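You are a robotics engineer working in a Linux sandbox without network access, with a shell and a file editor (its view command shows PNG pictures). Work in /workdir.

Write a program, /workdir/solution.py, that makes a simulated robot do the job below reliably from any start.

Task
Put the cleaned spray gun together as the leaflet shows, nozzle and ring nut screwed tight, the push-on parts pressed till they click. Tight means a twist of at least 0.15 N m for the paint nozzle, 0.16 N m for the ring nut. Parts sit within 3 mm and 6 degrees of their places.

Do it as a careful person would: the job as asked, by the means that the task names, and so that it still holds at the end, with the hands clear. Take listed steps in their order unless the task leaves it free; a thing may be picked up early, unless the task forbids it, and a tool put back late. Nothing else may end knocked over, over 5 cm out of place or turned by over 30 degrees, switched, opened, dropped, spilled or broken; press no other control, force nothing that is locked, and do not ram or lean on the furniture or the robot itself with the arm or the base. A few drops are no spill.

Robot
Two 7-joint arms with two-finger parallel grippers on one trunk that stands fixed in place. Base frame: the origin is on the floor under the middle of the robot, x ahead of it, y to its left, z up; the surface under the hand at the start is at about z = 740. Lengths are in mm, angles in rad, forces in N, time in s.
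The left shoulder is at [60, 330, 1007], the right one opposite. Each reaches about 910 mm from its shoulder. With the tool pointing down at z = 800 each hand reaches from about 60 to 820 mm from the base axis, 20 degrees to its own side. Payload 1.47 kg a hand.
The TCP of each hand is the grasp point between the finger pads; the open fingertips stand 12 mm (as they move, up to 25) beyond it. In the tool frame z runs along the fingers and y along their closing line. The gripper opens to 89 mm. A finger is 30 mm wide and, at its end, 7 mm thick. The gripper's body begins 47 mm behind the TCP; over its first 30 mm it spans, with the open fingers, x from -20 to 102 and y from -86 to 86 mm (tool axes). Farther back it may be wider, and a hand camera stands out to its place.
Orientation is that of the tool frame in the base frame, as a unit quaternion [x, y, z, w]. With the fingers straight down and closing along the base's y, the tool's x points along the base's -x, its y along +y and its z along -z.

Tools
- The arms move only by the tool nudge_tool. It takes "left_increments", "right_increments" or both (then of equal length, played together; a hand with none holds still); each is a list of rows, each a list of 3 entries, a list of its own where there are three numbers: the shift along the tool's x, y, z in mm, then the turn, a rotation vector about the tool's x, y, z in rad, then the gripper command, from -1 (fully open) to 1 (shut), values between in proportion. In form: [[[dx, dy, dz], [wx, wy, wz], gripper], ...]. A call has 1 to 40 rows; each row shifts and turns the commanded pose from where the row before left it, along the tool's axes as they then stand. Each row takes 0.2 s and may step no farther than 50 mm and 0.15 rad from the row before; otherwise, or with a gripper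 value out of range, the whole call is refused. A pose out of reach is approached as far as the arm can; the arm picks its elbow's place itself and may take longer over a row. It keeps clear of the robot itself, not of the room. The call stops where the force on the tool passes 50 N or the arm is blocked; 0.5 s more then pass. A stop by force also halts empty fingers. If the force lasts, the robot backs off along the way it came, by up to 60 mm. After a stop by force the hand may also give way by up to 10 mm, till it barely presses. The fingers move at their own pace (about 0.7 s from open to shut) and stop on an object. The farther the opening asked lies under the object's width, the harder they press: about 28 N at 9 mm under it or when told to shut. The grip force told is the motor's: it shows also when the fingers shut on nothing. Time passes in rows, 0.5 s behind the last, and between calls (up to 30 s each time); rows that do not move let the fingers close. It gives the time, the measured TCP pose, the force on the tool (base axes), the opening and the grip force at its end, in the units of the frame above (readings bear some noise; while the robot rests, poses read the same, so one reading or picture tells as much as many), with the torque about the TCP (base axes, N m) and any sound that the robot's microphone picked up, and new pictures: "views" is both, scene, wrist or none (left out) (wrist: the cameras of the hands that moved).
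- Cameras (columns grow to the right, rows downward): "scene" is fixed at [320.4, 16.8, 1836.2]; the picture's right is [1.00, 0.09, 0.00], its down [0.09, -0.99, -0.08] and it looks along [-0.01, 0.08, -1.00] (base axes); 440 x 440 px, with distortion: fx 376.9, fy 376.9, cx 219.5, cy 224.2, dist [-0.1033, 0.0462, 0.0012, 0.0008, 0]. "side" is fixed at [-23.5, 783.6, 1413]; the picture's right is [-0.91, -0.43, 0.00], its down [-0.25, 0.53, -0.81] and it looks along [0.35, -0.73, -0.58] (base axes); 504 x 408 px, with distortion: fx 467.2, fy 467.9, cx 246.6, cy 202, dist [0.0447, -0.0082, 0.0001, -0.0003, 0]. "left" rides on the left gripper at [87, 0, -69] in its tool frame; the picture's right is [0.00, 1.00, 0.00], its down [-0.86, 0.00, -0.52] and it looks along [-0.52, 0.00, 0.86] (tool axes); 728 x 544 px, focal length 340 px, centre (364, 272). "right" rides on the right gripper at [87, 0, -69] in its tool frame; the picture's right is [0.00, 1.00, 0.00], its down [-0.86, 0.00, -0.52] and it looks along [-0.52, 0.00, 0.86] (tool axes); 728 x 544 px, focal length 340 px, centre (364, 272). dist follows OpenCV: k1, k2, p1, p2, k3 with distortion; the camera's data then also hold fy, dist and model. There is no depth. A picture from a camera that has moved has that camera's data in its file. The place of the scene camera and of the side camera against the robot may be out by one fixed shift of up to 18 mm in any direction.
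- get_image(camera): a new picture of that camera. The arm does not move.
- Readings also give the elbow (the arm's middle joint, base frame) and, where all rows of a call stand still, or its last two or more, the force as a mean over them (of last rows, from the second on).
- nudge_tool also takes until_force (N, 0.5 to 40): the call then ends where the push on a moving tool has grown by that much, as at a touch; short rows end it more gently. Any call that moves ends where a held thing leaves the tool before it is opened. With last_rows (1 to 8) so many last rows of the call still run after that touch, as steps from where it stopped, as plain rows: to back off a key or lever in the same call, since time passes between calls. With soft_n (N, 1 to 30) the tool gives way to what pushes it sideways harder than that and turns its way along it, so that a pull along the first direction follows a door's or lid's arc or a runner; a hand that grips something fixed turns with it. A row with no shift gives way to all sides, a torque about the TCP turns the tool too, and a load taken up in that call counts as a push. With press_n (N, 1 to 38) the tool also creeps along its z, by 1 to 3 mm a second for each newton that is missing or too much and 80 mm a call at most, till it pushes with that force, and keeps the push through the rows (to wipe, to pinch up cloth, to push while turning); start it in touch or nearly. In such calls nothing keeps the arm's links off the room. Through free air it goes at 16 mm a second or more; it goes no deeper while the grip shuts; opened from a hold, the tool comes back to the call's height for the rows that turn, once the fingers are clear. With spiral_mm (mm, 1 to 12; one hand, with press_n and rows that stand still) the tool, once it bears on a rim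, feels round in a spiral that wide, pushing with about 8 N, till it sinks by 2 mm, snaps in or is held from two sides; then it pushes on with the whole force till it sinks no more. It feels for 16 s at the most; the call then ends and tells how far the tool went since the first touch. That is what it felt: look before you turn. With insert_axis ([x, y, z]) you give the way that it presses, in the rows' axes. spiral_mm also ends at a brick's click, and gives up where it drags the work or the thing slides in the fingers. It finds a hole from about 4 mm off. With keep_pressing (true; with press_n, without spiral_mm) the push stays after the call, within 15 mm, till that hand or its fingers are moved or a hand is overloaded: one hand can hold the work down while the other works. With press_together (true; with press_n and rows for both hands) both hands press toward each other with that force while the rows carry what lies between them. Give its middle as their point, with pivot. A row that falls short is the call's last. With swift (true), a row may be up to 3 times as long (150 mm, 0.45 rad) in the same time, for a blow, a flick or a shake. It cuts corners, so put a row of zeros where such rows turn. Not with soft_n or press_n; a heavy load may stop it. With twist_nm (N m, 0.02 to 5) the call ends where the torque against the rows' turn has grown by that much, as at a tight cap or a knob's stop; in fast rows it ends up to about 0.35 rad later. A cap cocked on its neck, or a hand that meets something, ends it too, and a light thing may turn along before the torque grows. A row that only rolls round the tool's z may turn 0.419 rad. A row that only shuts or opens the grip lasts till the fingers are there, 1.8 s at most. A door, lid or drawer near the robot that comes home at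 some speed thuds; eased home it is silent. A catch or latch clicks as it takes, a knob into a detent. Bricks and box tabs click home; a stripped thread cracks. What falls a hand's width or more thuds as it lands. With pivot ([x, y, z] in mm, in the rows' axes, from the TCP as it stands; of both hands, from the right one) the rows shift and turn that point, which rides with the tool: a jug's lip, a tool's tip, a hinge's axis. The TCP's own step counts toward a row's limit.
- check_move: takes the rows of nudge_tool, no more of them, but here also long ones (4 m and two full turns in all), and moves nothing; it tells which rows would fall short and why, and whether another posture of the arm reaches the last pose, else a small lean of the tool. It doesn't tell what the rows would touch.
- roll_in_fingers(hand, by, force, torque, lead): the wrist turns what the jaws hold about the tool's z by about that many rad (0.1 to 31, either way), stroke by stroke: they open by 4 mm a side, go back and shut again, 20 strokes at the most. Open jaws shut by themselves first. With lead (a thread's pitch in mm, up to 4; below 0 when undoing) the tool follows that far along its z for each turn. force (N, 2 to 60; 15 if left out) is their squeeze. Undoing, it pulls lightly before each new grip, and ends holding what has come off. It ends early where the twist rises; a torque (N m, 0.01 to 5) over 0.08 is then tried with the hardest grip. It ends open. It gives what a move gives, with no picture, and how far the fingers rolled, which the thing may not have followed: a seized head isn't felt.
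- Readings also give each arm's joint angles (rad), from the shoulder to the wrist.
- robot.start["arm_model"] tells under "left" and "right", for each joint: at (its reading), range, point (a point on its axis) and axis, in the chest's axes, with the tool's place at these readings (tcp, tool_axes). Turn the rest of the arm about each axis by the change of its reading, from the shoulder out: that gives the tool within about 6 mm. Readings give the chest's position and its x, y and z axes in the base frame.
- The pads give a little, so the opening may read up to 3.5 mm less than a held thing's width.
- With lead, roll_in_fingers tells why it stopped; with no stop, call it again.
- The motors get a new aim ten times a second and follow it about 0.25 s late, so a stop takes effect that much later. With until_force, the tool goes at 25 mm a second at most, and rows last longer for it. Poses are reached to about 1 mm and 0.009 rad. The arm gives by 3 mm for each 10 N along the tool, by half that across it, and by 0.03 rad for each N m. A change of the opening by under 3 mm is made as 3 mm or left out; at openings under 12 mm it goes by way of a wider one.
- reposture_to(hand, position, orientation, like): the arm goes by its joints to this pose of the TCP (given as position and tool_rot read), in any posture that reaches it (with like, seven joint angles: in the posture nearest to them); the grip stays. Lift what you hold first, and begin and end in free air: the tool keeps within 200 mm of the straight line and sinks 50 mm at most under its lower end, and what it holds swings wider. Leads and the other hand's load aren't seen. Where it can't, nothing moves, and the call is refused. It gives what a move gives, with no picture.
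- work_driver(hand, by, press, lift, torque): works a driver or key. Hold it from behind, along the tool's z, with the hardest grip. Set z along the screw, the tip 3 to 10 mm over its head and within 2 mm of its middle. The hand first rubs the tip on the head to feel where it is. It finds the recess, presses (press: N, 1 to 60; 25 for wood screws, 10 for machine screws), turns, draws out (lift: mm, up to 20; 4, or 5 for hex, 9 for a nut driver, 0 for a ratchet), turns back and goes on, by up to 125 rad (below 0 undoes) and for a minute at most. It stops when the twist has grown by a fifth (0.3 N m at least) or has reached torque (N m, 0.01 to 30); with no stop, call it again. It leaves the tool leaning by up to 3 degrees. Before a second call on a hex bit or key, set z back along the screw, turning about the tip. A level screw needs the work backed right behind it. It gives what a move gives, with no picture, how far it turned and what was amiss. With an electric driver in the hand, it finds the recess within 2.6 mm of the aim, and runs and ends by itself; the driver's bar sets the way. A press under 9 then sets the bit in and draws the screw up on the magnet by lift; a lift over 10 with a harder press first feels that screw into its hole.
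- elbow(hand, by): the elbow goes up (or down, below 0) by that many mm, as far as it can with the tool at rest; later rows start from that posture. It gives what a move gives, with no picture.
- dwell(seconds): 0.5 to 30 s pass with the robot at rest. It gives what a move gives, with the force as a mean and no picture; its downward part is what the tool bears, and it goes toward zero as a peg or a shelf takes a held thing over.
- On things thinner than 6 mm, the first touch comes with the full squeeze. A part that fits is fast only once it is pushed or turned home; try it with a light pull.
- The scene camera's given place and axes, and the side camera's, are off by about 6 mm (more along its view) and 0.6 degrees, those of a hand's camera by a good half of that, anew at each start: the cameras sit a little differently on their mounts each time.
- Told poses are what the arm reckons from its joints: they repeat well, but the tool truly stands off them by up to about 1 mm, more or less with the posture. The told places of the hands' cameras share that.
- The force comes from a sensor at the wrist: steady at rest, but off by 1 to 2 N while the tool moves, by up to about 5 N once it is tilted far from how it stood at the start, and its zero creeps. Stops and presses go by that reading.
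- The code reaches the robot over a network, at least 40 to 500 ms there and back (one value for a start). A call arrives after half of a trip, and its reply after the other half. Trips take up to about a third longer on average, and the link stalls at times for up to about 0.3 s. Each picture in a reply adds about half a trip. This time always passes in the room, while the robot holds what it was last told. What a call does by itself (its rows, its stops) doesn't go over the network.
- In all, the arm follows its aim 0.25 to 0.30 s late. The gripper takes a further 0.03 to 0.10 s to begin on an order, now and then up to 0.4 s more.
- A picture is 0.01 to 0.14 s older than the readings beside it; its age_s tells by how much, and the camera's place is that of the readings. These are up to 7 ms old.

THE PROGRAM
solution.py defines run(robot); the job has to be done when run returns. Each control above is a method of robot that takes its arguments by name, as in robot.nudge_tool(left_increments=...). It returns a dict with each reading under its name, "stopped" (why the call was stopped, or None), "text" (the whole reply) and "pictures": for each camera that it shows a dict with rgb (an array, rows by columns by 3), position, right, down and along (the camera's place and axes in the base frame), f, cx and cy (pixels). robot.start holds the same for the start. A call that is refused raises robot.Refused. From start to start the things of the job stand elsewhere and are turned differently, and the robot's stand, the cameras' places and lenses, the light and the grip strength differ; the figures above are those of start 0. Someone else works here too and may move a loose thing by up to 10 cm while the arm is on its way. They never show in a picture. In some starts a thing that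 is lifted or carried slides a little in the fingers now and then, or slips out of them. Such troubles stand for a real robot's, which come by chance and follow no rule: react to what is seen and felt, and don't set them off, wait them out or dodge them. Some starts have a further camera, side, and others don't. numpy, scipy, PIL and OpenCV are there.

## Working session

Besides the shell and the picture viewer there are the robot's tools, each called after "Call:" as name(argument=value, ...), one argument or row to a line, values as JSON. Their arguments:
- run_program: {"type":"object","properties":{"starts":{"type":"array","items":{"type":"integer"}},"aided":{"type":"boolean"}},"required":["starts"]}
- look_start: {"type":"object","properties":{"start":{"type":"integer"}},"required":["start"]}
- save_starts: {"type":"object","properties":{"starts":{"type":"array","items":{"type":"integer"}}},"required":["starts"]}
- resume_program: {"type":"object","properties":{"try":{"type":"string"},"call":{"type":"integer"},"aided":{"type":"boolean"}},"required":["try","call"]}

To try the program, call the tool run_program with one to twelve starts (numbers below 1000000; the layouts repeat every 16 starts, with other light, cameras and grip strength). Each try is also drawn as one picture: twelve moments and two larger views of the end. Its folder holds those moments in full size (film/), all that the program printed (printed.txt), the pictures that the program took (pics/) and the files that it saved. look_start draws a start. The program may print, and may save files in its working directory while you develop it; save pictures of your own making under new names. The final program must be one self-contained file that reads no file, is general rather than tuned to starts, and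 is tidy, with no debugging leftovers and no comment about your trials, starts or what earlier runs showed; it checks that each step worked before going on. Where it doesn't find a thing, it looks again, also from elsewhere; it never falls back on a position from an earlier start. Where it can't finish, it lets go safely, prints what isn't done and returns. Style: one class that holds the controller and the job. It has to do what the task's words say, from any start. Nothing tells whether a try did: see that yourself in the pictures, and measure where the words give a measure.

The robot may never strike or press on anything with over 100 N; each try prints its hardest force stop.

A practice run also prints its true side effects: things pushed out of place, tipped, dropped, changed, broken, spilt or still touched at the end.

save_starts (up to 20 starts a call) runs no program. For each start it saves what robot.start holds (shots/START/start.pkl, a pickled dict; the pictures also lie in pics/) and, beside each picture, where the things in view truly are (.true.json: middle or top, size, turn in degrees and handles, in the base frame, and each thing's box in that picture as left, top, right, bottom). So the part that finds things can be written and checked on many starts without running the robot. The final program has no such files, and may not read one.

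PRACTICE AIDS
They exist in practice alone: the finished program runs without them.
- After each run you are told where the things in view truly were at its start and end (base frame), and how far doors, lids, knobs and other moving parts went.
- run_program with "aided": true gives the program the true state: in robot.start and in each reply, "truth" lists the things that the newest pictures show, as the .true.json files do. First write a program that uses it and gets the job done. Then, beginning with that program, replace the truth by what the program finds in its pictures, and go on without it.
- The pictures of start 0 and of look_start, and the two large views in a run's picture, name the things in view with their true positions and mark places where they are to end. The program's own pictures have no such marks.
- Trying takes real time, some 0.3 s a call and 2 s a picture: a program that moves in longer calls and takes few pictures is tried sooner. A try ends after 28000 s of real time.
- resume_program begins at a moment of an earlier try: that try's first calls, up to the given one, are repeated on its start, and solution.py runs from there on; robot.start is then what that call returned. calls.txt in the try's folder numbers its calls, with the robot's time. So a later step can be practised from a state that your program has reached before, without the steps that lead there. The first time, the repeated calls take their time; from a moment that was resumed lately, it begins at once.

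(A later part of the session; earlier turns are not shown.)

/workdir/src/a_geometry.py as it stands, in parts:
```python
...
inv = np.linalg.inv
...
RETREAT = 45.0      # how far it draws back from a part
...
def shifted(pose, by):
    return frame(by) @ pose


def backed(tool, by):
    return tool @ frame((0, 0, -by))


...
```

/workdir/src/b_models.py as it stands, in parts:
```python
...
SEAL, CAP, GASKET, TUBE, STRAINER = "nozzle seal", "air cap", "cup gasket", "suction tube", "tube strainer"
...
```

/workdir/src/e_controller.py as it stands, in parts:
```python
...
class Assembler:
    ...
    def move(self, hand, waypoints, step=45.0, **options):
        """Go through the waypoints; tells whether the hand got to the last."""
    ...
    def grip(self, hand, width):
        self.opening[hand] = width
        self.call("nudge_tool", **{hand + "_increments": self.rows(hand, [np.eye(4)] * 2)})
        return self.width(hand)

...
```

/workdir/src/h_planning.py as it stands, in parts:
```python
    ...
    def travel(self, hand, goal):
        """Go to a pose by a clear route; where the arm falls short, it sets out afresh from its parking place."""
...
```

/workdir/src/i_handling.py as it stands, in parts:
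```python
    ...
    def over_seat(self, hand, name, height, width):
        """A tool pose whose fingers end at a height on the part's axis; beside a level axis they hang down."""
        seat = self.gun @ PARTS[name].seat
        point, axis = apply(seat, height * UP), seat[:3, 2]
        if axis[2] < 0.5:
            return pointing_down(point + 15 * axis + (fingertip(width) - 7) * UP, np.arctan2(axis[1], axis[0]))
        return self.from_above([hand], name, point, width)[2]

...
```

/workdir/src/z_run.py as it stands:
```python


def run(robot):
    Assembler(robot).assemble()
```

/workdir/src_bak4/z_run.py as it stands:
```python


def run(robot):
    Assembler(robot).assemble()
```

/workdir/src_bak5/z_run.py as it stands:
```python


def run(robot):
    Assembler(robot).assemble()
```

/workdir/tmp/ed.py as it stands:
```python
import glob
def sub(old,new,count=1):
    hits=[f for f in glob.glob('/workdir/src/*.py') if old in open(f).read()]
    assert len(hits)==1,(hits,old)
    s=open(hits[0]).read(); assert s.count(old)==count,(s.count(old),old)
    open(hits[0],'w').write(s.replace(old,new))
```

Call:
resume_program(
  try="059_start59",
  call=480,
  aided=true,
)

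```text
start 59: the program ran to its end; ended at 1144 s after 228 calls; force stops 0; side effects: none; picture: runs/062_start59/film.png
truly, at the start (base frame, mm): valve spring middle [358.0, -42.0, 758.0], turned -110.0 degrees; valve stem middle [319.0, 127.0, 766.0], turned 50.0 degrees; nozzle seal middle [325.0, 390.0, 757.0], turned -90.0 degrees; air baffle middle [314.0, 490.0, 746.0], turned -53.0 degrees; air cap middle [391.0, 68.0, 761.0], turned 166.0 degrees; air filter middle [281.0, 148.0, 761.0], turned -4.0 degrees; paint nozzle middle [289.0, -16.0, 754.0], turned 30.0 degrees; ring nut middle [590.0, 93.0, 754.0], turned -82.0 degrees; filter cover middle [322.0, 76.0, 750.0], turned -165.0 degrees; fan knob middle [690.0, 357.0, 748.0], turned 43.0 degrees; cup gasket middle [523.0, -167.0, 775.0], turned -180.0 degrees; suction tube middle [414.0, -160.0, 763.0], turned 0.0 degrees; tube strainer middle [331.0, -164.0, 764.0], turned 180.0 degrees; flow cup middle [510.0, 610.0, 781.0], turned -90.0 degrees; paint sieve middle [410.0, 610.0, 762.0], turned -90.0 degrees; bubble level middle [330.0, 610.0, 759.0], turned -90.0 degrees
truly, at the end (base frame, mm): air cap middle [475.0, 110.0, 898.0], turned -89.0 degrees; ring nut middle [475.0, 110.0, 872.0], turned -74.0 degrees; fan knob middle [419.0, 110.0, 819.0], turned 43.0 degrees; cup gasket middle [475.0, 36.0, 840.0], turned 0.0 degrees; suction tube middle [414.0, -160.0, 763.0], turned 0.0 degrees; tube strainer middle [331.0, -164.0, 764.0], turned 180.0 degrees; leaflet middle [758.0, 34.0, 873.0], turned -83.0 degrees
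```

```bash
cd /workdir; grep -v '^look\|watch\|^move right True\|^move left True\|>> nudge_tool stopped\|^grip' runs/062_start59/log.txt | cut -c1-150 | head -90
```

```text
  SEARCH ['cup gasket']
   candidate cup gasket 0.08 [-113.56  -91.45   59.61] [0.02 0.03 1.  ]
   candidate cup gasket 0.00 [  48.32 -277.04   35.  ] [ 0. -1.  0.]
   candidate cup gasket 1.12 [-118.8  -110.51    1.93] [ 0. -0.  1.]
unreachable left [([348.0, -4.0, 970.0], np.float64(-120.0)), ([348.0, -4.0, 789.0], np.float64(-120.0)), ([301.0, -24.0, 821.0], np.float64(-120.0))]
unreachable left [([348.0, -4.0, 970.0], np.float64(-120.0)), ([348.0, -4.0, 789.0], np.float64(-120.0)), ([301.0, -24.0, 821.0], np.float64(-120.0))]
  plan cup gasket left direct False lean 38 az -60 held [-12.96  24.7   28.66] [ 0.62  0.   -0.79] 3.0s
move left False [288.26  -1.8  972.11] [-23.64 234.67 156.91] [-0.3  0.1 -0.3]   [-0.215, -1.094, 0.384, 2.327, 0.223, 1.648, 0.529]
move left False [373.37  16.46 764.09] [0.31 0.27 4.79] [-0.1  0.1  0.3] {'until_force': 2} stopped in row 6 (left hand): the force on the tool change
  CMP located cup gasket err [-0.3  -1.32  0.82] tilt est 0.0 true 180.0
  CMP gripped w=7.6 s0=0.65 cup gasket err [ 0.34 -1.12 -0.79] tilt est 0.6 true 180.0
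   track stayed 0.71 score 0.71
  CMP held w=7.6 s0=0.65 cup gasket err [ 0.76 -1.22 -0.3 ] tilt est 0.6 true 180.0
   track stayed 0.64 score 0.69
  CMP held w=7.6 s0=0.65 cup gasket err [ 0.79 -1.41  0.55] tilt est 89.9 true 90.0
move left False [349.52  -3.08 771.97] [ 0.    0.1  12.93] [-0.5  0.   0.6] {'until_force': 3} stopped in row 21 (left hand): the force on the tool ch
  SEARCH ['cup gasket']
move left False [ 314.76  -18.29 1070.  ] [  -0.14   -0.19 -171.3 ] [-0.6  0.2 -0.2]   [1.183, 0.686, 0.351, 1.861, 1.997, -1.436, -3.061]
   candidate cup gasket 1.05 [-119.63  -80.43   28.9 ] [-0.71 -0.71 -0.  ]
   candidate cup gasket 0.00 [  48.32 -277.04   35.  ] [ 0. -1.  0.]
  plan cup gasket left direct True lean 0 az -45 held [-0.   -2.5  49.58] [0. 1. 0.] 0.3s
  CMP located cup gasket err [ 0.33 -1.45  1.94] tilt est 88.9 true 90.0
  CMP gripped w=4.8 s0=0.66 cup gasket err [ 0.72 -1.31  1.93] tilt est 88.5 true 91.0
   track stayed 0.60 score 0.68
  SLID [-0.24 -0.45  0.54] 1.5 deg
  CMP held w=4.8 s0=0.66 cup gasket err [ 0.3  -1.28  0.64] tilt est 89.6 true 91.0
   track stayed 0.64 score 0.65
  CMP held w=4.8 s0=0.66 cup gasket err [ 0.65 -1.18  1.59] tilt est 90.3 true 90.0
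   track stayed 0.64 score 0.66
  CMP held w=4.8 s0=0.66 cup gasket err [ 0.54 -0.35  1.  ] tilt est 89.8 true 91.0
   track stayed 0.64 score 0.66
  CMP held w=4.8 s0=0.66 cup gasket err [ 0.18 -0.37  0.97] tilt est 90.2 true 90.0
   inserted to 7.0 of 9.2 [ 0.9 -2.2 -0.5]
  TRUE seat miss [-0.15 -6.41 -1.97] tilt 90 yaw -180.0
  seat cup gasket score 0.67 height 7.1 tilt 0.2 [ 0.15 -0.08] yaw -0.0
move left False [475.17  19.11 857.13] [ 0.14 -2.23  0.29] [ 0.1 -0.5 -0.3] {'until_force': 2.5} stopped in row 19 (left hand): the force on the tool 
   pushed 0.6 [  7.6 -33.1  -9.9] False
move left False [475.17  19.11 857.13] [-0.12 -1.95  0.22] [ 0.1 -0.7  0. ] {'until_force': 2.5} stopped in row 19 (left hand): the force on the tool 
   pushed 0.4 [  7.6 -33.2  -9.8] False
  TRUE seat miss [-0.15  1.59 -0.97] tilt 90 yaw -180.0
  seat cup gasket score 0.64 height 0.1 tilt 0.4 [ 0.06 -0.03] yaw 0.0
move left False [475.21  22.26 889.6 ] [-0.33 -0.36  3.1 ] [0.1 0.2 0. ] {'until_force': 3} stopped in row 8 (left hand): the force on the tool change
  CMP located cup gasket err [ 0.16 -6.69  0.07] tilt est 90.0 true 90.0
SETBACK cup gasket it isn't in the fingers
  TRUE seat miss [-0.15 -8.41 -0.97] tilt 90 yaw 178.0
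  seat cup gasket score 0.64 height 9.2 tilt 2.5 [ 0.15 -0.25] yaw -0.0
move left False [475.17  19.11 857.13] [-0.47 -1.97 -0.51] [ 0.2 -0.4  0. ] {'until_force': 2.5} stopped in row 19 (left hand): the force on the tool 
   pushed 0.5 [  7.9 -33.1 -11.3] False
move left False [475.17  19.11 857.13] [ 0.47 -2.25 -0.3 ] [-0.2 -0.3  0. ] {'until_force': 2.5} stopped in row 18 (left hand): the force on the tool 
   pushed 0.6 [  7.5 -32.7  -9.6] False
  TRUE seat miss [-0.15  1.59 -1.97] tilt 90 yaw -180.0
  seat cup gasket score 0.64 height 0.1 tilt 0.5 [-0.15 -0.04] yaw 0.0
  CMP located cup gasket err [ 0.16 -4.69  0.07] tilt est 90.0 true 90.0
  CMP gripped w=5.1 s0=0.24 cup gasket err [ 0.41 -6.79  0.06] tilt est 90.3 true 79.0
SETBACK cup gasket it doesn't click
   track stayed 0.26 score 0.37
  SLID [ 0.7   0.65 -0.44] 1.5 deg
  CMP held w=5.1 s0=0.24 cup gasket err [ 0.98 -7.53  0.46] tilt est 89.4 true 79.0
   track stayed 0.31 score 0.39
  SLID [-0.56  0.31 -0.25] 1.8 deg
  CMP held w=5.1 s0=0.24 cup gasket err [0.91 4.92 0.86] tilt est 89.0 true 80.0
   track stayed 0.39 score 0.47
  SLID [-0.54  0.19 -0.6 ] 1.4 deg
  CMP held w=5.1 s0=0.24 cup gasket err [1.34 5.36 1.8 ] tilt est 89.4 true 81.0
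   track stayed 0.21 score 0.31
  SLID [-0.71 -0.12 -0.56] 0.5 deg
  CMP held w=5.1 s0=0.24 cup gasket err [1.75 3.84 2.25] tilt est 89.8 true 82.0
   inserted to 7.0 of 9.2 [ 0.3 -1.1 -0.2]
  TRUE seat miss [-0.15 -7.41 -1.97] tilt 90 yaw -6.0
  seat cup gasket score 0.53 height 9.4 tilt 3.2 [ 0.04 -0.02] yaw -0.0
move left False [475.17  19.11 857.13] [ 0.1  -2.99  0.17] [ 0.1 -1.1 -0.1] {'until_force': 2.5} stopped in row 18 (left hand): the force on the tool 
   >> nudge_tool heard: snap
   pushed 1.5 [  6.  -17.4  -5.9] True
  TRUE seat miss [-0.15  1.59 -0.97] tilt 90 yaw 0.0
  seat cup gasket score 0.63 height -0.1 tilt 0.2 [0.05 0.08] yaw 0.0
```

```bash
cd /workdir/tmp; cat > e18.py <<'EOF'
from ed import sub
sub('''        axis, height = seat[:3, 2], (inv(seat) @ self.loose[GASKET])[2, 3]
        tool = self.over_seat(hand, GASKET, 1.3, width)
        self.grip(hand, width + 10)
        self.travel(hand, backed(tool, RETREAT))
        self.move(hand, [tool], 4, until_force=3)
        self.grip(hand, width - 3)
        self.move(hand, [shifted(self.aim[hand], (9.7 - height) * axis)], 1.5, until_force=20)
        self.grip(hand, width + 10)
''','''        axis, tool = seat[:3, 2], self.over_seat(hand, GASKET, 1.3, width)
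        self.grip(hand, width + 10)
        self.travel(hand, backed(tool, RETREAT))
        for by in (6, 9):    # at the spigot's end it goes slack, and follows no farther
            self.move(hand, [tool], 4, until_force=3)
            self.grip(hand, width - 3)
            self.move(hand, [shifted(self.aim[hand], by * axis)], 1.5, until_force=20)
            self.grip(hand, width + 10)
''')
EOF
python3 e18.py; cd ..; ./cfg "['/workdir/runs/048_start55/my/ck_gasket.ck']" 3
```

```text
2112 lines
```

Call:
resume_program(
  try="048_start55",
  call=493,
  aided=true,
)

```text
start 55: the program ran to its end; ended at 1465 s after 247 calls; force stops 0; side effects: none; picture: runs/063_start55/film.png
truly, at the start (base frame, mm): valve spring middle [313.0, -39.0, 758.0], turned 94.0 degrees; valve stem middle [353.0, 118.0, 766.0], turned 123.0 degrees; nozzle seal middle [325.0, 390.0, 757.0], turned -90.0 degrees; air baffle middle [561.0, 419.0, 752.0], turned 58.0 degrees; air cap middle [530.0, 344.0, 767.0], turned -26.0 degrees; air filter middle [633.0, 424.0, 761.0], turned 70.0 degrees; paint nozzle middle [383.0, 179.0, 754.0], turned 69.0 degrees; ring nut middle [550.0, 219.0, 760.0], turned 51.0 degrees; filter cover middle [381.0, 284.0, 756.0], turned -179.0 degrees; fan knob middle [405.0, 34.0, 748.0], turned 120.0 degrees; cup gasket middle [523.0, -167.0, 775.0], turned -180.0 degrees; suction tube middle [414.0, -160.0, 763.0], turned 0.0 degrees; tube strainer middle [331.0, -164.0, 764.0], turned 180.0 degrees
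truly, at the end (base frame, mm): air cap middle [475.0, 110.0, 898.0], turned -90.0 degrees; ring nut middle [475.0, 110.0, 872.0], turned 25.0 degrees; filter cover middle [475.0, 170.0, 827.0], turned 136.0 degrees; fan knob middle [419.0, 110.0, 819.0], turned 135.0 degrees; cup gasket middle [475.0, 36.0, 840.0], turned -180.0 degrees; suction tube middle [475.0, -12.0, 840.0], turned -180.0 degrees; tube strainer middle [475.0, -64.0, 840.0], turned 180.0 degrees; leaflet middle [749.0, 70.0, 873.0], turned -87.0 degrees; bubble level middle [330.0, 610.0, 759.0], turned -90.0 degrees; paint sieve middle [410.0, 610.0, 762.0], turned -90.0 degrees; flow cup middle [510.0, 610.0, 781.0], turned -90.0 degrees
FAILED: [] t=1464
```

```bash
cd /workdir; cat f g; ./f 063 55
```

```text
#!/bin/bash
# f RUN START [width]
sed -e 's/stopped in row \([0-9]*\) ([a-z]* hand): the force on the tool changed by as much as was asked; the commanded pose now lies on the row.s line, as far along as the tool got/STOP\1/' runs/$1_start$2/log.txt | grep -v -e '^move .* True' -e '^look' -e '^grip' -e 'STOP[0-9]*$' -e "until_force': [0-9.]*} STOP" -e CHECKP -e track -e 'CMP held' -e 'heard: snap$' | awk '!(/watch/ && $NF>0.33)' | cut -c1-${3:-150}
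#!/bin/bash
# g RUN START part : log of one part
./f $1 $2 ${4:-150} | awk -v p="$3" '/^=====/{on=($0 ~ p)} on'
===== cup gasket t=1039 real=0
  plan cup gasket right direct True lean 0 az 0 held [-0.   -2.5  49.58] [0. 1. 0.] 1.8s
  CMP located cup gasket err [ 0.87 -1.51  0.61] tilt est 89.0 true 90.0
  CMP gripped w=5.2 s0=0.56 cup gasket err [ 0.87 -2.13  0.62] tilt est 88.8 true 90.0
  SLID [-0.35  0.21  0.16] 1.9 deg
  DROPPED at [  19.78 -171.73  156.35]
TRUTH cup gasket [  38.03 -196.01    6.4 ] foot/top [-1. 15.] tilt 9 yaw -83.0
SETBACK cup gasket (drop)
  SEARCH ['cup gasket']
   candidate cup gasket 0.03 [  26.49 -172.01  106.71] [-0.04 -1.    0.01]
   candidate cup gasket 0.00 [  48.45 -277.02   35.  ] [ 0. -1.  0.]
   candidate cup gasket 1.15 [  38.95 -196.89    6.6 ] [-0.02  0.15  0.99]
  plan cup gasket right direct False lean 29 az 83 held [-12.96  24.7   28.66] [ 0.62  0.   -0.79] 2.3s
  CMP located cup gasket err [ 0.91 -1.27  1.18] tilt est 11.0 true 9.0
  CMP gripped w=8.8 s0=0.57 cup gasket err [ 1.63  0.2  -1.51] tilt est 11.0 true 11.0
  SEARCH ['cup gasket']
   candidate cup gasket 1.10 [-122.14  -80.13   28.94] [-1.    0.03 -0.  ]
   candidate cup gasket 0.00 [  48.45 -277.02   35.  ] [ 0. -1.  0.]
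  plan cup gasket left direct True lean 0 az -92 held [-0.   -2.5  49.58] [0. 1. 0.] 2.2s
  CMP located cup gasket err [ 1.4  -1.42  0.58] tilt est 90.6 true 90.0
  CMP gripped w=4.8 s0=0.51 cup gasket err [ 1.7  -1.46  1.58] tilt est 90.6 true 89.0
  SLID [ 0.1   0.76 -0.19] 1.0 deg
   inserted to 7.7 of 9.2 [-0.5 -2.6  0.2]
  TRUE seat miss [-1.09 -5.71 -1.6 ] tilt 90 yaw 179.0
  seat cup gasket score 0.68 height 6.7 tilt 1.6 [0.11 0.02] yaw -0.0
   pushed 1.4 [  4.8 -16.5  -4.5] True
  TRUE seat miss [-1.09  1.29 -0.6 ] tilt 90 yaw -180.0
  seat cup gasket score 0.65 height 0.1 tilt 0.1 [0.03 0.03] yaw 0.0
===== suction tube t=1214 real=103
  plan suction tube right direct True lean 0 az -90 held [-44.     0.    21.37] [ 1. -0. -0.] 1.8s
  CMP located suction tube err [ 1.54 -0.97  0.1 ] tilt est 90.0 true 90.0
  CMP gripped w=10.0 s0=0.74 suction tube err [ 1.67 -0.82  0.11] tilt est 90.0 true 90.0
   >> nudge_tool heard: thud
  DROPPED at [  -0.27 -144.52  133.88]
TRUTH suction tube [ -22.97 -177.01   16.4 ] foot/top [ 4. 29.] tilt 97 yaw -175.0
SETBACK suction tube (drop)
  TRUE seat miss [-23.17 -55.21 -83.6 ] tilt 97 yaw -175.0
  seat suction tube score -0.18 height -1.2 tilt 1.3 [-0.11  1.21] yaw -0.0
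  TRUE seat miss [-23.17 -55.21 -83.6 ] tilt 97 yaw -175.0
  seat suction tube score -0.09 height -0.9 tilt 1.2 [-0.09  1.45] yaw -0.0
  SEARCH ['suction tube']
   candidate suction tube 0.16 [  11.96 -113.95  102.04] [-0.03  0.99  0.1 ]
   candidate suction tube 0.06 [ -73.92 -250.76   23.54] [-0.    0.99 -0.14]
   candidate suction tube 1.11 [ -21.69 -177.66   16.76] [-0.03 -0.99 -0.12]
   candidate suction tube 0.31 [40.82 94.25 20.16] [ 1.    0.05 -0.06]
   candidate suction tube 0.42 [-55.63 102.84  19.6 ] [-1.   -0.    0.01]
   candidate suction tube 0.00 [-228.14   87.63   49.4 ] [0. 0. 1.]
   candidate suction tube 0.48 [ 204.35 -413.87    5.2 ] [ 0. -1.  0.]
   candidate suction tube 0.13 [ 91.94 108.37   5.09] [ 0.99  0.13 -0.09]
   candidate suction tube 0.26 [  40.75 -100.35   21.  ] [-0.   -1.   -0.03]
  plan suction tube left direct True lean 17 az -93 held [-44.     0.    21.37] [ 1. -0. -0.] 4.7s
  CMP located suction tube err [ 1.39 -1.14  0.38] tilt est 96.2 true 97.0
  CMP gripped w=10.0 s0=0.70 suction tube err [ 1.18 -0.96  0.62] tilt est 96.3 true 97.0
   >> nudge_tool the left tool went since the first touch: [-1.8, 1.9, -2.3]
  SLID [ 1.49 -0.01 -3.09] 2.6 deg
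   inserted to 1.2 of 6 [ 0.3 -8.4 -0.1]
   pushed 1.3 [  2.6 -15.1  -2.8] True
  TRUE seat miss [-1.17  0.79 -0.6 ] tilt 90 yaw -180.0
  seat suction tube score 0.73 height 0.5 tilt 0.5 [0.16 0.52] yaw -0.0
  TRUE seat miss [-1.17  0.79 -0.6 ] tilt 90 yaw -180.0
  seat suction tube score 0.73 height 0.5 tilt 0.6 [0.07 0.54] yaw -0.0
===== tube strainer t=1361 real=194
  plan tube strainer right direct True lean 30 az 91 held [-1.17  0.   29.23] [-0.87 -0.   -0.5 ] 2.7s
  CMP located tube strainer err [ 0.91 -1.16  0.62] tilt est 89.9 true 90.0
  CMP gripped w=20.8 s0=0.46 tube strainer err [ 0.83 -1.24 -0.43] tilt est 90.0 true 90.0
  DROPPED at [ -28.48 -222.18  134.36]
TRUTH tube strainer [-217.97  -59.01   10.4 ] foot/top [-4. 25.] tilt 90 yaw -2.0
SETBACK tube strainer (drop)
  SEARCH ['tube strainer']
   candidate tube strainer 0.00 [ -28.59 -222.44  108.45] [-0. -1.  0.]
   candidate tube strainer 0.00 [-143.56 -274.28   24.  ] [ 0. -1.  0.]
   candidate tube strainer 0.71 [-217.65  -60.16   10.56] [ 0.05  1.   -0.01]
  plan tube strainer right direct True lean 1 az 87 held [-12.5    0.    21.48] [ 1. -0. -0.] 1.0s
  CMP located tube strainer err [ 1.07 -0.82  0.34] tilt est 91.6 true 90.0
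  CMP gripped w=20.8 s0=0.59 tube strainer err [ 1.56 -0.75  0.34] tilt est 91.6 true 90.0
   inserted to 1.4 of 6 [-0.7 -3.8  0.8]
   pushed 1.8 [ -2.5 -15.2   2.8] True
  TRUE seat miss [-1.25  1.04 -0.6 ] tilt 90 yaw 180.0
  seat tube strainer score 0.61 height 0.1 tilt 1.3 [-0.13  0.32] yaw 0.0
  TRUE seat miss [-1.25  1.04 -0.6 ] tilt 90 yaw 180.0
  seat tube strainer score 0.61 height 0.1 tilt 1.3 [-0.11  0.32] yaw -0.0
END t=1464 real=259
```

```bash
cd /workdir; ls; cp -r src src_bak6; wc -l src/*; cat build.py
```

```text
__pycache__
base.py
build.py
cfg
dev0.py
devbase.py
f
g
lg
lib.py
pics
runs
shots
solution.py
src
src_bak1
src_bak2
src_bak3
src_bak4
src_bak5
start0
tmp
   291 src/a_geometry.py
   194 src/b_models.py
   281 src/c_vision.py
    93 src/d_grasps.py
   159 src/e_controller.py
    36 src/f_bench.py
   217 src/g_finding.py
   196 src/h_planning.py
   460 src/i_handling.py
   101 src/j_job.py
     4 src/z_run.py
  2032 total
import glob,sys
src=''.join(open(f).read() for f in sorted(glob.glob('/workdir/src/[a-y]_*.py')))
if len(sys.argv)>1: src+='\n\n'+open('/workdir/devbase.py').read()+open(sys.argv[1]).read()
else: src+=open('/workdir/src/z_run.py').read()
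open('/workdir/solution.py','w').write(src); compile(src,'s','exec'); print(src.count('\n'),'lines')
```

```bash
cd /workdir; cat src/a_geometry.py src/b_models.py
```

```text
import heapq
from contextlib import suppress
from functools import lru_cache
from itertools import combinations, islice, product
from typing import NamedTuple

import cv2
import numpy as np
from scipy.ndimage import gaussian_filter, maximum_filter
from scipy.optimize import least_squares
from scipy.spatial.transform import Rotation

inv = np.linalg.inv
norm = np.linalg.norm
radians = np.radians
UP = np.array([0.0, 0.0, 1.0])
HANDS = ("left", "right")
OPEN = 88.8
HOVER = 60.0        # how far short of a grasp the hand stops to look
RETREAT = 45.0      # how far it draws back from a part
HIGH = 970.0        # a height of the TCP at which it clears the gun
LOOKING = 0.54      # the lean at which its camera looks straight down
STEPS = 24          # the most that one part is given


# ---------------------------------------------------------------- poses

def frame(position=(0, 0, 0), turn=(0, 0, 0)):
    """A 4 x 4 pose from a position and a rotation vector."""
    pose = np.eye(4)
    pose[:3, :3] = Rotation.from_rotvec(np.array(turn, float)).as_matrix()
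    pose[:3, 3] = position
    return pose


def apply(pose, points):
    return np.asarray(points, float) @ pose[:3, :3].T + pose[:3, 3]


def turn_of(pose):
    return Rotation.from_matrix(pose[:3, :3]).as_rotvec()


def shifted(pose, by):
    return frame(by) @ pose


def backed(tool, by):
    return tool @ frame((0, 0, -by))


def raised(pose, height):
    return shifted(pose, max(height - pose[2, 3], 0) * UP)


def circle(count):
    """Level directions all round."""
    a = np.linspace(0, 2 * np.pi, count, endpoint=False)
    return np.stack([np.cos(a), np.sin(a), 0 * a], 1)


def wrap(angle, period=2 * np.pi):
    return (angle + period / 2) % period - period / 2


def angle_between(a, b):
    return np.arctan2(norm(np.cross(a, b)), np.dot(a, b))


def swing(a, b):
    """The shortest rotation vector that takes direction a to direction b."""
    axis = np.cross(a, b)
    if norm(axis) < 1e-9:
        return np.array([angle_between(a, b), 0.0, 0.0])
    return axis / norm(axis) * angle_between(a, b)


def onto(pose, goal):
    """The smallest motion that puts a pose's origin and z axis on those of the goal."""
    return frame(goal[:3, 3], swing(pose[:3, 2], goal[:3, 2])) @ frame(-pose[:3, 3])


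def pointing_down(position, azimuth, lean=0.0):
    """A tool pose with the camera on the side of the azimuth; a positive lean raises the camera."""
    return frame(position, (0, 0, azimuth)) @ frame(turn=(np.pi, 0, 0)) @ frame(turn=(0, lean, 0))


def lean_and_azimuth(tool):
    lean = swing(-UP, tool[:3, 2])
    side = (frame(turn=-lean) @ tool)[:3, 0]
    return lean, np.arctan2(side[1], side[0])


# ---------------------------------------------------------------- solids
# A shape is a list of solids, each (kind, pose, figures).

def turned(*profile, at=np.eye(4)):
    """A solid of revolution; its (radius, height) corners run out along the foot and up the outside."""
    return "turned", at, np.array(profile, float)


def block(low, high, at=np.eye(4)):
    return "block", at, np.sort(np.array([low, high], float), 0)


def rod(radius, low, high, at=np.eye(4)):
    return turned((0, low), (radius, low), (radius, high), (0, high), at=at)


def placed(shape, pose):
    return [(kind, pose @ at, figures) for kind, at, figures in shape]


def turned_edges(profile, eye, step):
    """Corner circles and side contours: points, tangents, outward offsets and whether they bound the view."""
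    runs = np.roll(profile, -1, 0) - profile
    normals = np.stack([runs[:, 1], -runs[:, 0]], 1) / norm(runs, axis=1)[:, None]
    for (r, z), run, normal, before in zip(profile, runs, normals, np.roll(normals, 1, 0)):
        if r > 0:
            radial = circle(int(2 * np.pi * r / step) + 4)
            points = r * radial + z * UP
            faces = [n[0] * radial + n[1] * UP for n in (normal, before)]
            facing = [((eye - points) * face).sum(1) for face in faces]
            yield points, np.cross(UP, radial), faces[0] + faces[1], facing[0] * facing[1] < 0
        count = int(norm(run) / step)
        if run[1] > 0 and count:
            grazing = (r - normal[1] * (eye[2] - z) / normal[0]) / max(norm(eye[:2]), 1e-6)
            for side in (-1, 1) if abs(grazing) < 1 else ():
                a = np.arctan2(eye[1], eye[0]) + side * np.arccos(grazing)
                plane = np.array([[np.cos(a), np.sin(a), 0], UP])
                along = (np.arange(count)[:, None] + 0.5) / count
                yield (((r, z) + along * run) @ plane, np.tile(run @ plane / norm(run), (count, 1)),
                       np.tile(normal @ plane, (count, 1)), np.ones(count, bool))


def block_edges(corners, eye, step):
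    axes = np.eye(3)
    for i, j, k in ((0, 1, 2), (1, 2, 0), (2, 0, 1)):
        count = int(np.ptp(corners[:, i]) / step)
        for a, b in ((0, 0), (0, 1), (1, 0), (1, 1)):
            points = np.outer(np.linspace(*corners[:, i], count + 2)[1:-1], axes[i])
            points += corners[a, j] * axes[j] + corners[b, k] * axes[k]
            faces = (2 * a - 1) * axes[j], (2 * b - 1) * axes[k]
            yield (points, np.tile(axes[i], (count, 1)), np.tile(faces[0] + faces[1], (count, 1)),
                   ((eye - points) @ faces[0]) * ((eye - points) @ faces[1]) < 0)


def hidden(shape, points, eye):
    """Which of the points the shape hides from the eye."""
    hit = np.zeros(len(points), bool)
    for kind, at, figures in shape:
        start = (points - at[:3, 3]) @ at[:3, :3]
        ray = (eye - points) @ at[:3, :3]
        with np.errstate(all="ignore"):
            t = (bounds(kind, figures)[:, None] - start) / ray
            enter, leave = t.min(0).max(1), t.max(0).min(1)
            boxed = (leave > np.maximum(enter, 0)) & (enter < 1)
            if kind == "block" or not boxed.any():
                hit |= boxed
                continue
            a, b, c = [(p[:, :2] * q[:, :2]).sum(1) for p, q in ((ray, ray), (ray, start), (start, start))]
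            for (r0, z0), (r1, z1) in zip(figures, np.roll(figures, -1, 0)):
                if z0 == z1:
                    t = (z0 - start[:, 2]) / ray[:, 2]
                    radius = np.sqrt(a * t * t + 2 * b * t + c)
                    hit |= (t > 0) & (t < 1) & ((radius - r0) * (radius - r1) < 0)
                elif r0 or r1:
                    slope = (r1 - r0) / (z1 - z0)
                    u, v = r0 + slope * (start[:, 2] - z0), slope * ray[:, 2]
                    root = np.sqrt((b - u * v) ** 2 - (a - v * v) * (c - u * u))
                    for t in (u * v - b + np.array([-root, root])) / (a - v * v):
                        z = start[:, 2] + t * ray[:, 2]
                        hit |= (t > 0) & (t < 1) & ((z - z0) * (z - z1) < 0)
    return hit


def edges(shape, eye, step):
    """The shape's edges as seen from the eye: points, tangents and whether they are contours."""
    found = []
    for kind, at, figures in shape:
        local_eye = (eye - at[:3, 3]) @ at[:3, :3]
        for points, tangents, outward, contour in (turned_edges if kind == "turned" else block_edges)(
                figures, local_eye, step):
            found.append((apply(at, points), tangents @ at[:3, :3].T, outward @ at[:3, :3].T, contour))
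    points, tangents, outward, contour = map(np.concatenate, zip(*found))
    seen = ~hidden(shape, points + 0.1 * outward, eye)
    return points[seen], tangents[seen], contour[seen]


def bounds(kind, figures):
    if kind == "block":
        return figures
    radius = figures[:, 0].max()
    return np.array([[-radius, -radius, figures[:, 1].min()], [radius, radius, figures[:, 1].max()]])


def packed(shape):
    """A shape as arrays for quick distances: axes, middles, half sizes, roundness and half extents."""
    limits = np.array([bounds(kind, figures) for kind, _, figures in shape])
    poses = np.array([at for _, at, _ in shape])
    axes, halves = poses[:, :3, :3], (limits[:, 1] - limits[:, 0]) / 2
    return (axes, np.einsum("nij,nj->ni", axes, limits.mean(1)) + poses[:, :3, 3], halves,
            [kind == "turned" for kind, _, _ in shape], np.einsum("nij,nj->ni", abs(axes), halves))


def distances(solids, points, limit):
    """How near each point comes to packed solids, up to a limit; turned ones count as full cylinders."""
    axes, middles, halves, rounded, extents = solids
    points = np.ascontiguousarray(points.T)
    low, high = points.min(1) - limit, points.max(1) + limit
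    nearest = np.full(points.shape[1], float(limit))
    for i in np.flatnonzero(((middles + extents > low) & (middles - extents < high)).all(1)):
        gaps = abs(axes[i].T @ (points - middles[i][:, None]))
        if rounded[i]:
            gaps[1] = np.sqrt(gaps[0] ** 2 + gaps[1] ** 2)
        gaps = (gaps - halves[i][:, None])[int(rounded[i]):]
        nearest = np.minimum(nearest, np.sqrt((np.maximum(gaps, 0) ** 2).sum(0)) + np.minimum(gaps.max(0), 0))
    return nearest


def hull(shape, margin=0.0):
    """The shape, grown by a margin, with each turned solid as a stack of full cylinders."""
    solids = []
    for kind, at, figures in shape:
        if kind == "block":
            solids.append(block(figures[0] - margin, figures[1] + margin, at))
        else:
            solids += [rod(max(r0, r1) + margin, z0 - margin, z1 + margin, at)
                       for (r0, z0), (r1, z1) in zip(figures, figures[1:]) if z1 > z0]
    return solids


def surface(shape, step):
    """Points all over the shape's outside."""
    found = []
    for kind, at, figures in shape:
        low, high = bounds(kind, figures)
        axes = [np.linspace(a, b, int(np.ceil((b - a) / step)) + 1) for a, b in zip(low, high)]
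        points = np.stack(np.meshgrid(*axes), -1).reshape(-1, 3)
        points = points[((points == low) | (points == high)).any(1)]
        if kind == "turned":
            points[:, :2] *= (high[0] / np.maximum(norm(points[:, :2], axis=1), high[0]))[:, None]
        found.append(apply(at, points))
    return np.vstack(found)


# ---------------------------------------------------------------- the hand

def fingertip(width):
    """How far the fingertips stand beyond the TCP; they swing on links of 55 mm."""
    return np.sqrt(55.0 ** 2 - (width / 2 - 8.9) ** 2) - 30.0


def fingers(width, margin=0.0):
    """Pads, their backs and the links, in the tool frame."""
    tip, pad = fingertip(width), width / 2
    blocks = [((-15, pad, tip - 46), (15, pad + 8, tip)), ((-13, pad, tip - 46), (13, pad + 15, tip - 9)),
              ((-16, pad - 6, -50), (16, pad + 24, tip - 40)), ((-8, pad, -80), (8, 0.75 * pad + 56, tip - 58))]
    return [block(np.subtract(low, margin), np.add(high, margin), frame(turn=(0, 0, side)))
            for low, high in blocks for side in (0, np.pi)]


MOUNT = frame((86.75, 0, -69.45), (0, -0.5435, 0)) @ frame(turn=(0, 0, np.pi / 2))
HAND = [block((-23, -54, -75), (38, 54, -47)), block((-38, -52, -175), (40, 52, -75)),
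        block((-58, -18, -124), (-30, 18, -79)), block((40, -6, -128), (90, 6, -92)),
        block((-14, -14, -28), (14, 14, 0), frame((87, 0, -69), (0, -0.543, 0))),
        rod(58, -250, -165), rod(125, -300, -195)]


@lru_cache(None)
def hand_points(width):
    """Points on the fingers, their links, the gripper's body and the wrist, each with a margin for its coarseness."""
    return ((surface(fingers(width)[:4], 6), 0), (surface(fingers(width)[4:], 8), 1),
            (surface(HAND[:5], 11), 2), (surface(HAND[5:], 30), 5))


def clearance(solids, tools, width, limit=8.0):
    """How near the hand comes to packed solids at any of the poses, up to a limit."""
    for tool in tools:
        for points, margin in hand_points(round(width)):
            limit = min(limit, distances(solids, apply(tool, points), limit + margin).min() - margin)
            if limit < 0:
                return limit
    return limit


def fingertip_edges(width):
    """Points along the edges of the finger ends, dense enough for the smallest posts."""
    tip = fingertip(width)
    rim = [(x, tip) for x in np.linspace(-15, 15, 16)] + [(x, tip - z) for x in (-15, 15) for z in range(2, 16, 2)]
    return np.array([(x, side * (width / 2 + y), z) for x, z in rim for y in (0, 4, 8) for side in (-1, 1)])


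# ---------------------------------------------------------------- the gun, its bench and its parts
# Gun frame: on the table under the barrel, z up the barrel, y from the grip to the filter housing.

TABLE_HEIGHT = 740.0
CUP_AXIS = frame((0, 0, 100), (np.pi / 2, 0, 0))
GUN = [
    turned((0, 24), (20.6, 24), (20.6, 125), (11, 125), (11, 134.4), (10.4, 135), (7.6, 135), (7.6, 106), (0, 106)),
    turned((0, 47), (17, 47), (17, 75), (14.6, 75), (14.6, 84.2), (13.1, 84.2), (13.1, 48), (0, 48),
           at=frame((0, 60, 0))),
    turned((0, 52.5), (11.9, 52.5), (11.9, 69.8), (4, 69.8), (4, 78.8), (3.1, 79.7), (0, 79.7), at=frame((-56, 0, 0))),
    turned((0, 18), (11, 18), (11, 61.8), (29, 61.8), (32, 65), (32, 71.9), (19.9, 71.9), (19.9, 84), (6.5, 84),
           (5.3, 82.8), (5.3, 70), (0, 70), at=CUP_AXIS),
] + [rod(3.4, 15, 15.5, frame((x, y, 0))) for x in (-33, 33) for y in (-138, 88)]
GUN_REST = [block((-45, -150, 0), (45, 100, 15)), block((-50, -8, 50), (-19, 8, 68)), block((-10, 19, 36), (10, 46, 51)),
            block((-14, -135, 22), (14, -19, 62)), block((-9, -95, 62), (9, -19, 72)),
            block((-7, -154, 35), (7, -135, 49))]
MATS = [block((-185, 115, 0), (120, 320, 6)), block((-180, -335, 0), (95, -205, 6))]
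HOLDERS = [block((-165, 190, 0), (-135, 220, 33)), rod(4, 0, 24, frame((-150, 140, 0))),
           rod(13.5, 0, 15, frame((-150, 280, 0))), block((13, -286.3, 0), (83, -268.3, 26))] + [
    block((x + side * inner, y - half, 0), (x + side * inner + side * 4, y + half, top))
    for x, places, inner, half, top in ((-60, (-235, -305), 5.8, 4, 23), (-144, (-263, -280), 11.4, 2, 24.5))
    for y in places for side in (-1, 1)]
SCREWS = [rod(6, 0, 7, frame((x, y, 0))) for xs, ys in (((-177, 112), (123, 312)), ((-172, 87), (-327, -213)))
          for x in xs for y in ys]
NEIGHBOURS = [block((-180, 455, 0), (85, 545, 8)), block((-3, 462, 0), (73, 538, 75)),
              block((-96, 469, 0), (-34, 531, 37)), block((-164, 481, 0), (-126, 519, 31)),
              block((-190, 595, 0), (90, 900, 20)), block((-190, 685, 0), (90, 900, 200)),
              block((0, 490, 0), (100, 950, 330), frame((140, 0, 0), (0, radians(30), 0))),
              block((200, 490, 0), (350, 950, 100))]
TABLE = [block((-230, -400, -50), (450, 950, 0))]
LEAFLET = [block((0, -210, 0), (3, 210, 302), frame((0, 0, 2), (0, radians(30), 0)))]
LEAFLET_ROOM = [block((-4, -215, 0), (60, 215, 306), frame(turn=(0, radians(30), 0))), block((-5, -215, 0), (198, 215, 3))]


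class Part(NamedTuple):
    """A part stands on z = 0 of its own frame, with the end that goes on first at the bottom."""
    shape: list
    seat: np.ndarray    # its pose in the gun frame
    lead: float         # how far over the seat it is clear of the gun,
    guided: float       # and how far over it it may be let go
    width: float        # the diameter that is gripped,
    zone: tuple         # and the heights between which it has it
    ledge: tuple        # the height that the fingers must stay over, and how far to each side of the axis
    short: float = 0.0  # how far over the seat the fingers meet the gun


PARTS = {
    "fan knob": Part(
        [turned((4.3, 0), (11.9, 0), (11.9, 14.3), (9.6, 16.8), (0, 16.8), (0, 11), (4.3, 11))],
        frame((-56, 0, 70)), lead=10, guided=6, width=23.7, zone=(1, 14), ledge=(2, 4)),
    "air filter": Part(
        [turned((0, 0.3), (11.8, 0.3), (11.8, 3), (11.8, 38.4), (11.8, 41.2), (0, 41.2))],
        frame((0, 60, 50)), lead=35, guided=20, width=23.6, zone=(1, 41), ledge=(29, 10), short=6.5),
    "filter cover": Part(
        [turned((15.3, 0), (18.95, 0), (18.95, 18.65), (17, 20.7), (0, 20.7), (0, 18), (15.3, 18))],
        frame((0, 60, 76)), lead=16, guided=5.5, width=37.9, zone=(1, 18), ledge=(3, 4)),
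    "valve spring": Part(
        [turned((4.7, 0), (6.05, 0), (6.05, 35.6), (4.7, 35.6))],
        frame((0, 0, 105)), lead=30, guided=18, width=12.6, zone=(0, 36), ledge=(24, 10), short=7.5),
    "valve stem": Part(
        [turned((0, 0), (2.5, 0), (3.45, 1), (3.45, 24.2), (6.5, 24.2), (6.5, 32.7), (2.4, 32.7), (2.4, 49), (0, 51))],
        frame((0, 0, 117)), lead=24, guided=15, width=12.8, zone=(24, 33), ledge=(24, 2)),
    "nozzle seal": Part(
        [turned((11.55, 0.9), (12.25, 0.2), (15.25, 0.2), (15.95, 0.9), (15.95, 3.05), (15.25, 3.75), (12.25, 3.75),
                (11.55, 3.05))],
        frame((0, 0, 125)), lead=10, guided=7, width=31, zone=(0.5, 3.5), ledge=(-3, 14), short=3),
    "paint nozzle": Part(
        [turned((11.7, 0), (14.9, 0), (14.9, 13.8), (11.3, 20.3), (10.6, 24.3), (5, 30.3), (5, 40.3), (2.9, 42.2),
                (0, 42.2), (0, 9), (11.7, 9))],
        frame((0, 0, 129)), lead=40, guided=5.8, width=29.4, zone=(0.5, 13.5), ledge=(-5, 14), short=3),
    "air baffle": Part(
        [turned((16.9, 0), (20.35, 0), (20.35, 11.8), (16.9, 11.8))],
        frame((0, 0, 125)), lead=46, guided=10, width=40.9, zone=(0.5, 11.5), ledge=(1.5, 5)),
    "air cap": Part(
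        [turned((16, 0), (20.4, 0), (20.4, 3.9), (17.6, 3.9), (17.6, 29.9), (6, 29.9), (6, 26), (16, 26)),
         block((9.4, -3.75, 29.9), (16.2, 3.75, 41.4)), block((-16.2, -3.75, 29.9), (-9.4, 3.75, 41.4))],
        frame((0, 0, 137), (0, 0, np.pi / 2)), lead=34, guided=5, width=35.3, zone=(5, 29), ledge=(10, 11)),
    "ring nut": Part(
        [turned((22, 0), (26.65, 0), (26.65, 28.5), (18.35, 28.5), (18.35, 25), (22, 25))],
        frame((0, 0, 116.5)), lead=63, guided=9, width=53.4, zone=(1, 25), ledge=(6, 4), short=6),
    "cup gasket": Part(
        [turned((20.8, 0.4), (28.95, 0.4), (28.95, 4.6), (20.8, 4.6))],
        CUP_AXIS @ frame((0, 0, 72)), lead=12, guided=9.2, width=4.2, zone=(0.5, 4.5), ledge=(-4.5, 14), short=7.5),
    "suction tube": Part(
        [turned((3, 0.4), (5.05, 0.4), (5.05, 13.1), (5.05, 16.8), (5.05, 99.6), (3, 99.6))],
        CUP_AXIS @ frame((0, 0, 72)), lead=12, guided=6, width=10.1, zone=(28, 58), ledge=(25, 30)),
    "tube strainer": Part(
        [turned((6.5, 0), (9.5, 0), (10.5, 1), (10.5, 12.5), (10.5, 24.1), (6.5, 28.1), (0, 28.1), (0, 12), (5.5, 12),
                (5.5, 1))],
        CUP_AXIS @ frame((0, 0, 160)), lead=12, guided=6, width=21, zone=(1, 24), ledge=(-20, 4)),
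}
SEAL, CAP, GASKET, TUBE, STRAINER = "nozzle seal", "air cap", "cup gasket", "suction tube", "tube strainer"
# The opening with which the fingers bear on each part that is pressed home.
PUSH_ON = {"fan knob": 0, "filter cover": 0, SEAL: 24.5, GASKET: 46, "suction tube": 0, "tube strainer": 0}
PITCH = {"paint nozzle": 1.0, "ring nut": 2.0}
TIGHT = 0.22
SQUASHED = 16.5     # the seal's width in a firm grip
PINCH = frame((0, 2.5, fingertip(4.2) + 25), (np.pi / 2, 0, 0))    # the gasket, held by its two faces
WALL = frame((-4, 24.7, 1.8), (np.pi, 0, 0))    # where the fingers' corners take it when it lies flat
SLACK = ("air filter", "valve spring", "valve stem")      # these have play in their seats
ENDS_ALIKE = ("air filter", "valve spring", SEAL, "air baffle", GASKET)
DARK_BAND = {"suction tube": 15.0, "tube strainer": 6.0}    # its height; it tells the part's two ends apart
IN_HOLDER = {"nozzle seal": frame((-150, 280, 15)), "cup gasket": frame((48, -274.8, 35), (np.pi / 2, 0, 0)),
             "suction tube": frame((-60, -220, 22.5), (np.pi / 2, 0, 0)),
             "tube strainer": frame((-144, -260, 24), (np.pi / 2, 0, 0))}
# Ranges of hue, saturation, brightness against the table's, and contrast to the surroundings.
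GREY = (-60, 300), (0, 0.35), (0, 9), (0.25, 9)
PALE = (-60, 300), (0, 0.35), (0.45, 9), (0, 9)
BRASS = (27, 58), (0.66, 1), (0.25, 9), (0, 9)
TINTS = {"fan knob": ((7, 29), (0.62, 1), (0.5, 9), (0, 9)), "filter cover": ((172, 198), (0.28, 1), (0.1, 9), (0, 9)),
         "nozzle seal": ((-12, 8), (0.58, 1), (0.3, 9), (0, 9)), "air baffle": ((210, 236), (0.42, 1), (0.1, 9), (0, 9)),
         "ring nut": ((-60, 300), (0, 0.4), (0, 0.55), (0, 9)), "cup gasket": ((100, 145), (0.4, 1), (0.1, 9), (0, 9)),
         "tube strainer": ((242, 280), (0.22, 1), (0.15, 9), (0, 9)), "paint nozzle": BRASS, "air cap": BRASS,
         "air filter": GREY, "valve spring": GREY, "valve stem": GREY, "suction tube": GREY}


def length_of(name):
    return max(bounds(kind, figures)[1, 2] for kind, _, figures in PARTS[name].shape)


def radius_of(name):
    return norm(skin(name)[:, :2], axis=1).max()


def leeway_of(name):
    """How far over its seat a part may stand before it is made fast."""
    if name in PITCH:
        return PARTS[name].guided - 1
    return PARTS[name].guided + 3 * (name == GASKET) if name in PUSH_ON else 2.5


def middle_of(name, pose):
    return apply(pose, length_of(name) / 2 * UP)


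def is_seated(name, pose, leeway):
    """Whether a pose in the frame of the seat is on it, or no more than the leeway over it."""
    x, y, height = middle_of(name, pose) - length_of(name) / 2 * UP
    tilt = np.degrees(angle_between(pose[:3, 2], UP))
    yaw = np.degrees(wrap(np.arctan2(pose[1, 0], pose[0, 0]), np.pi))
    allowed = 16 if name in (SEAL, GASKET) and leeway > 3 else 8 if name in SLACK else 5
    return -2.5 < height < leeway and np.hypot(x, y) < 2.5 and tilt < allowed and (name != CAP or abs(yaw) < 4.5)


def reversed_pose(name, pose):
    return pose @ frame(length_of(name) * UP, (np.pi, 0, 0))


@lru_cache(None)
def skin(name):
    """Points all over a part."""
    found = []
    for solid in PARTS[name].shape:
        if solid[0] == "block":
            found.append(surface([solid], 4))
            continue
        for corner, following in zip(solid[2], np.roll(solid[2], -1, 0)):
            rings = np.linspace(corner, following, int(norm(following - corner) / 4) + 1, endpoint=False)
            found += [r * circle(48) + z * UP for r, z in rings if r > 0]
    return np.vstack(found)


def lowered(name, pose, floor):
    """A part's pose, let down onto a packed floor."""
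    for _ in range(3):
        pose = shifted(pose, -distances(floor, apply(pose, skin(name)), 30).min() * UP)
    return pose


def overhang(name, pose, floor):
    """How far a part's middle is beyond all its points of contact with a packed floor, and which way."""
    points = apply(pose, skin(name))
    gaps = distances(floor, points, 30)
    ways = circle(24)
    reach = ((points - middle_of(name, pose))[gaps < gaps.min() + 1.0] @ ways.T).max(0)
    return -reach.min(), ways[reach.argmin()]


def rests(name, pose, floor):
    return overhang(name, pose, floor)[0] < 1 + 0.22 * length_of(name) * (abs(pose[2, 2]) < 0.7)


def tipped(name, pose, floor):
    """The pose that a part comes to by tipping over the edge that it stands on."""
    way = overhang(name, pose, floor)[1]
    for _ in range(14):
        middle = middle_of(name, pose)
        pose = lowered(name, frame(middle, 0.05 * np.cross(UP, way)) @ shifted(pose, -middle), floor)
        points = apply(pose, skin(name))
        if (distances(floor, points[(points - middle) @ way > 4.5], 2) < 0.5).any():
            break
    return pose
```

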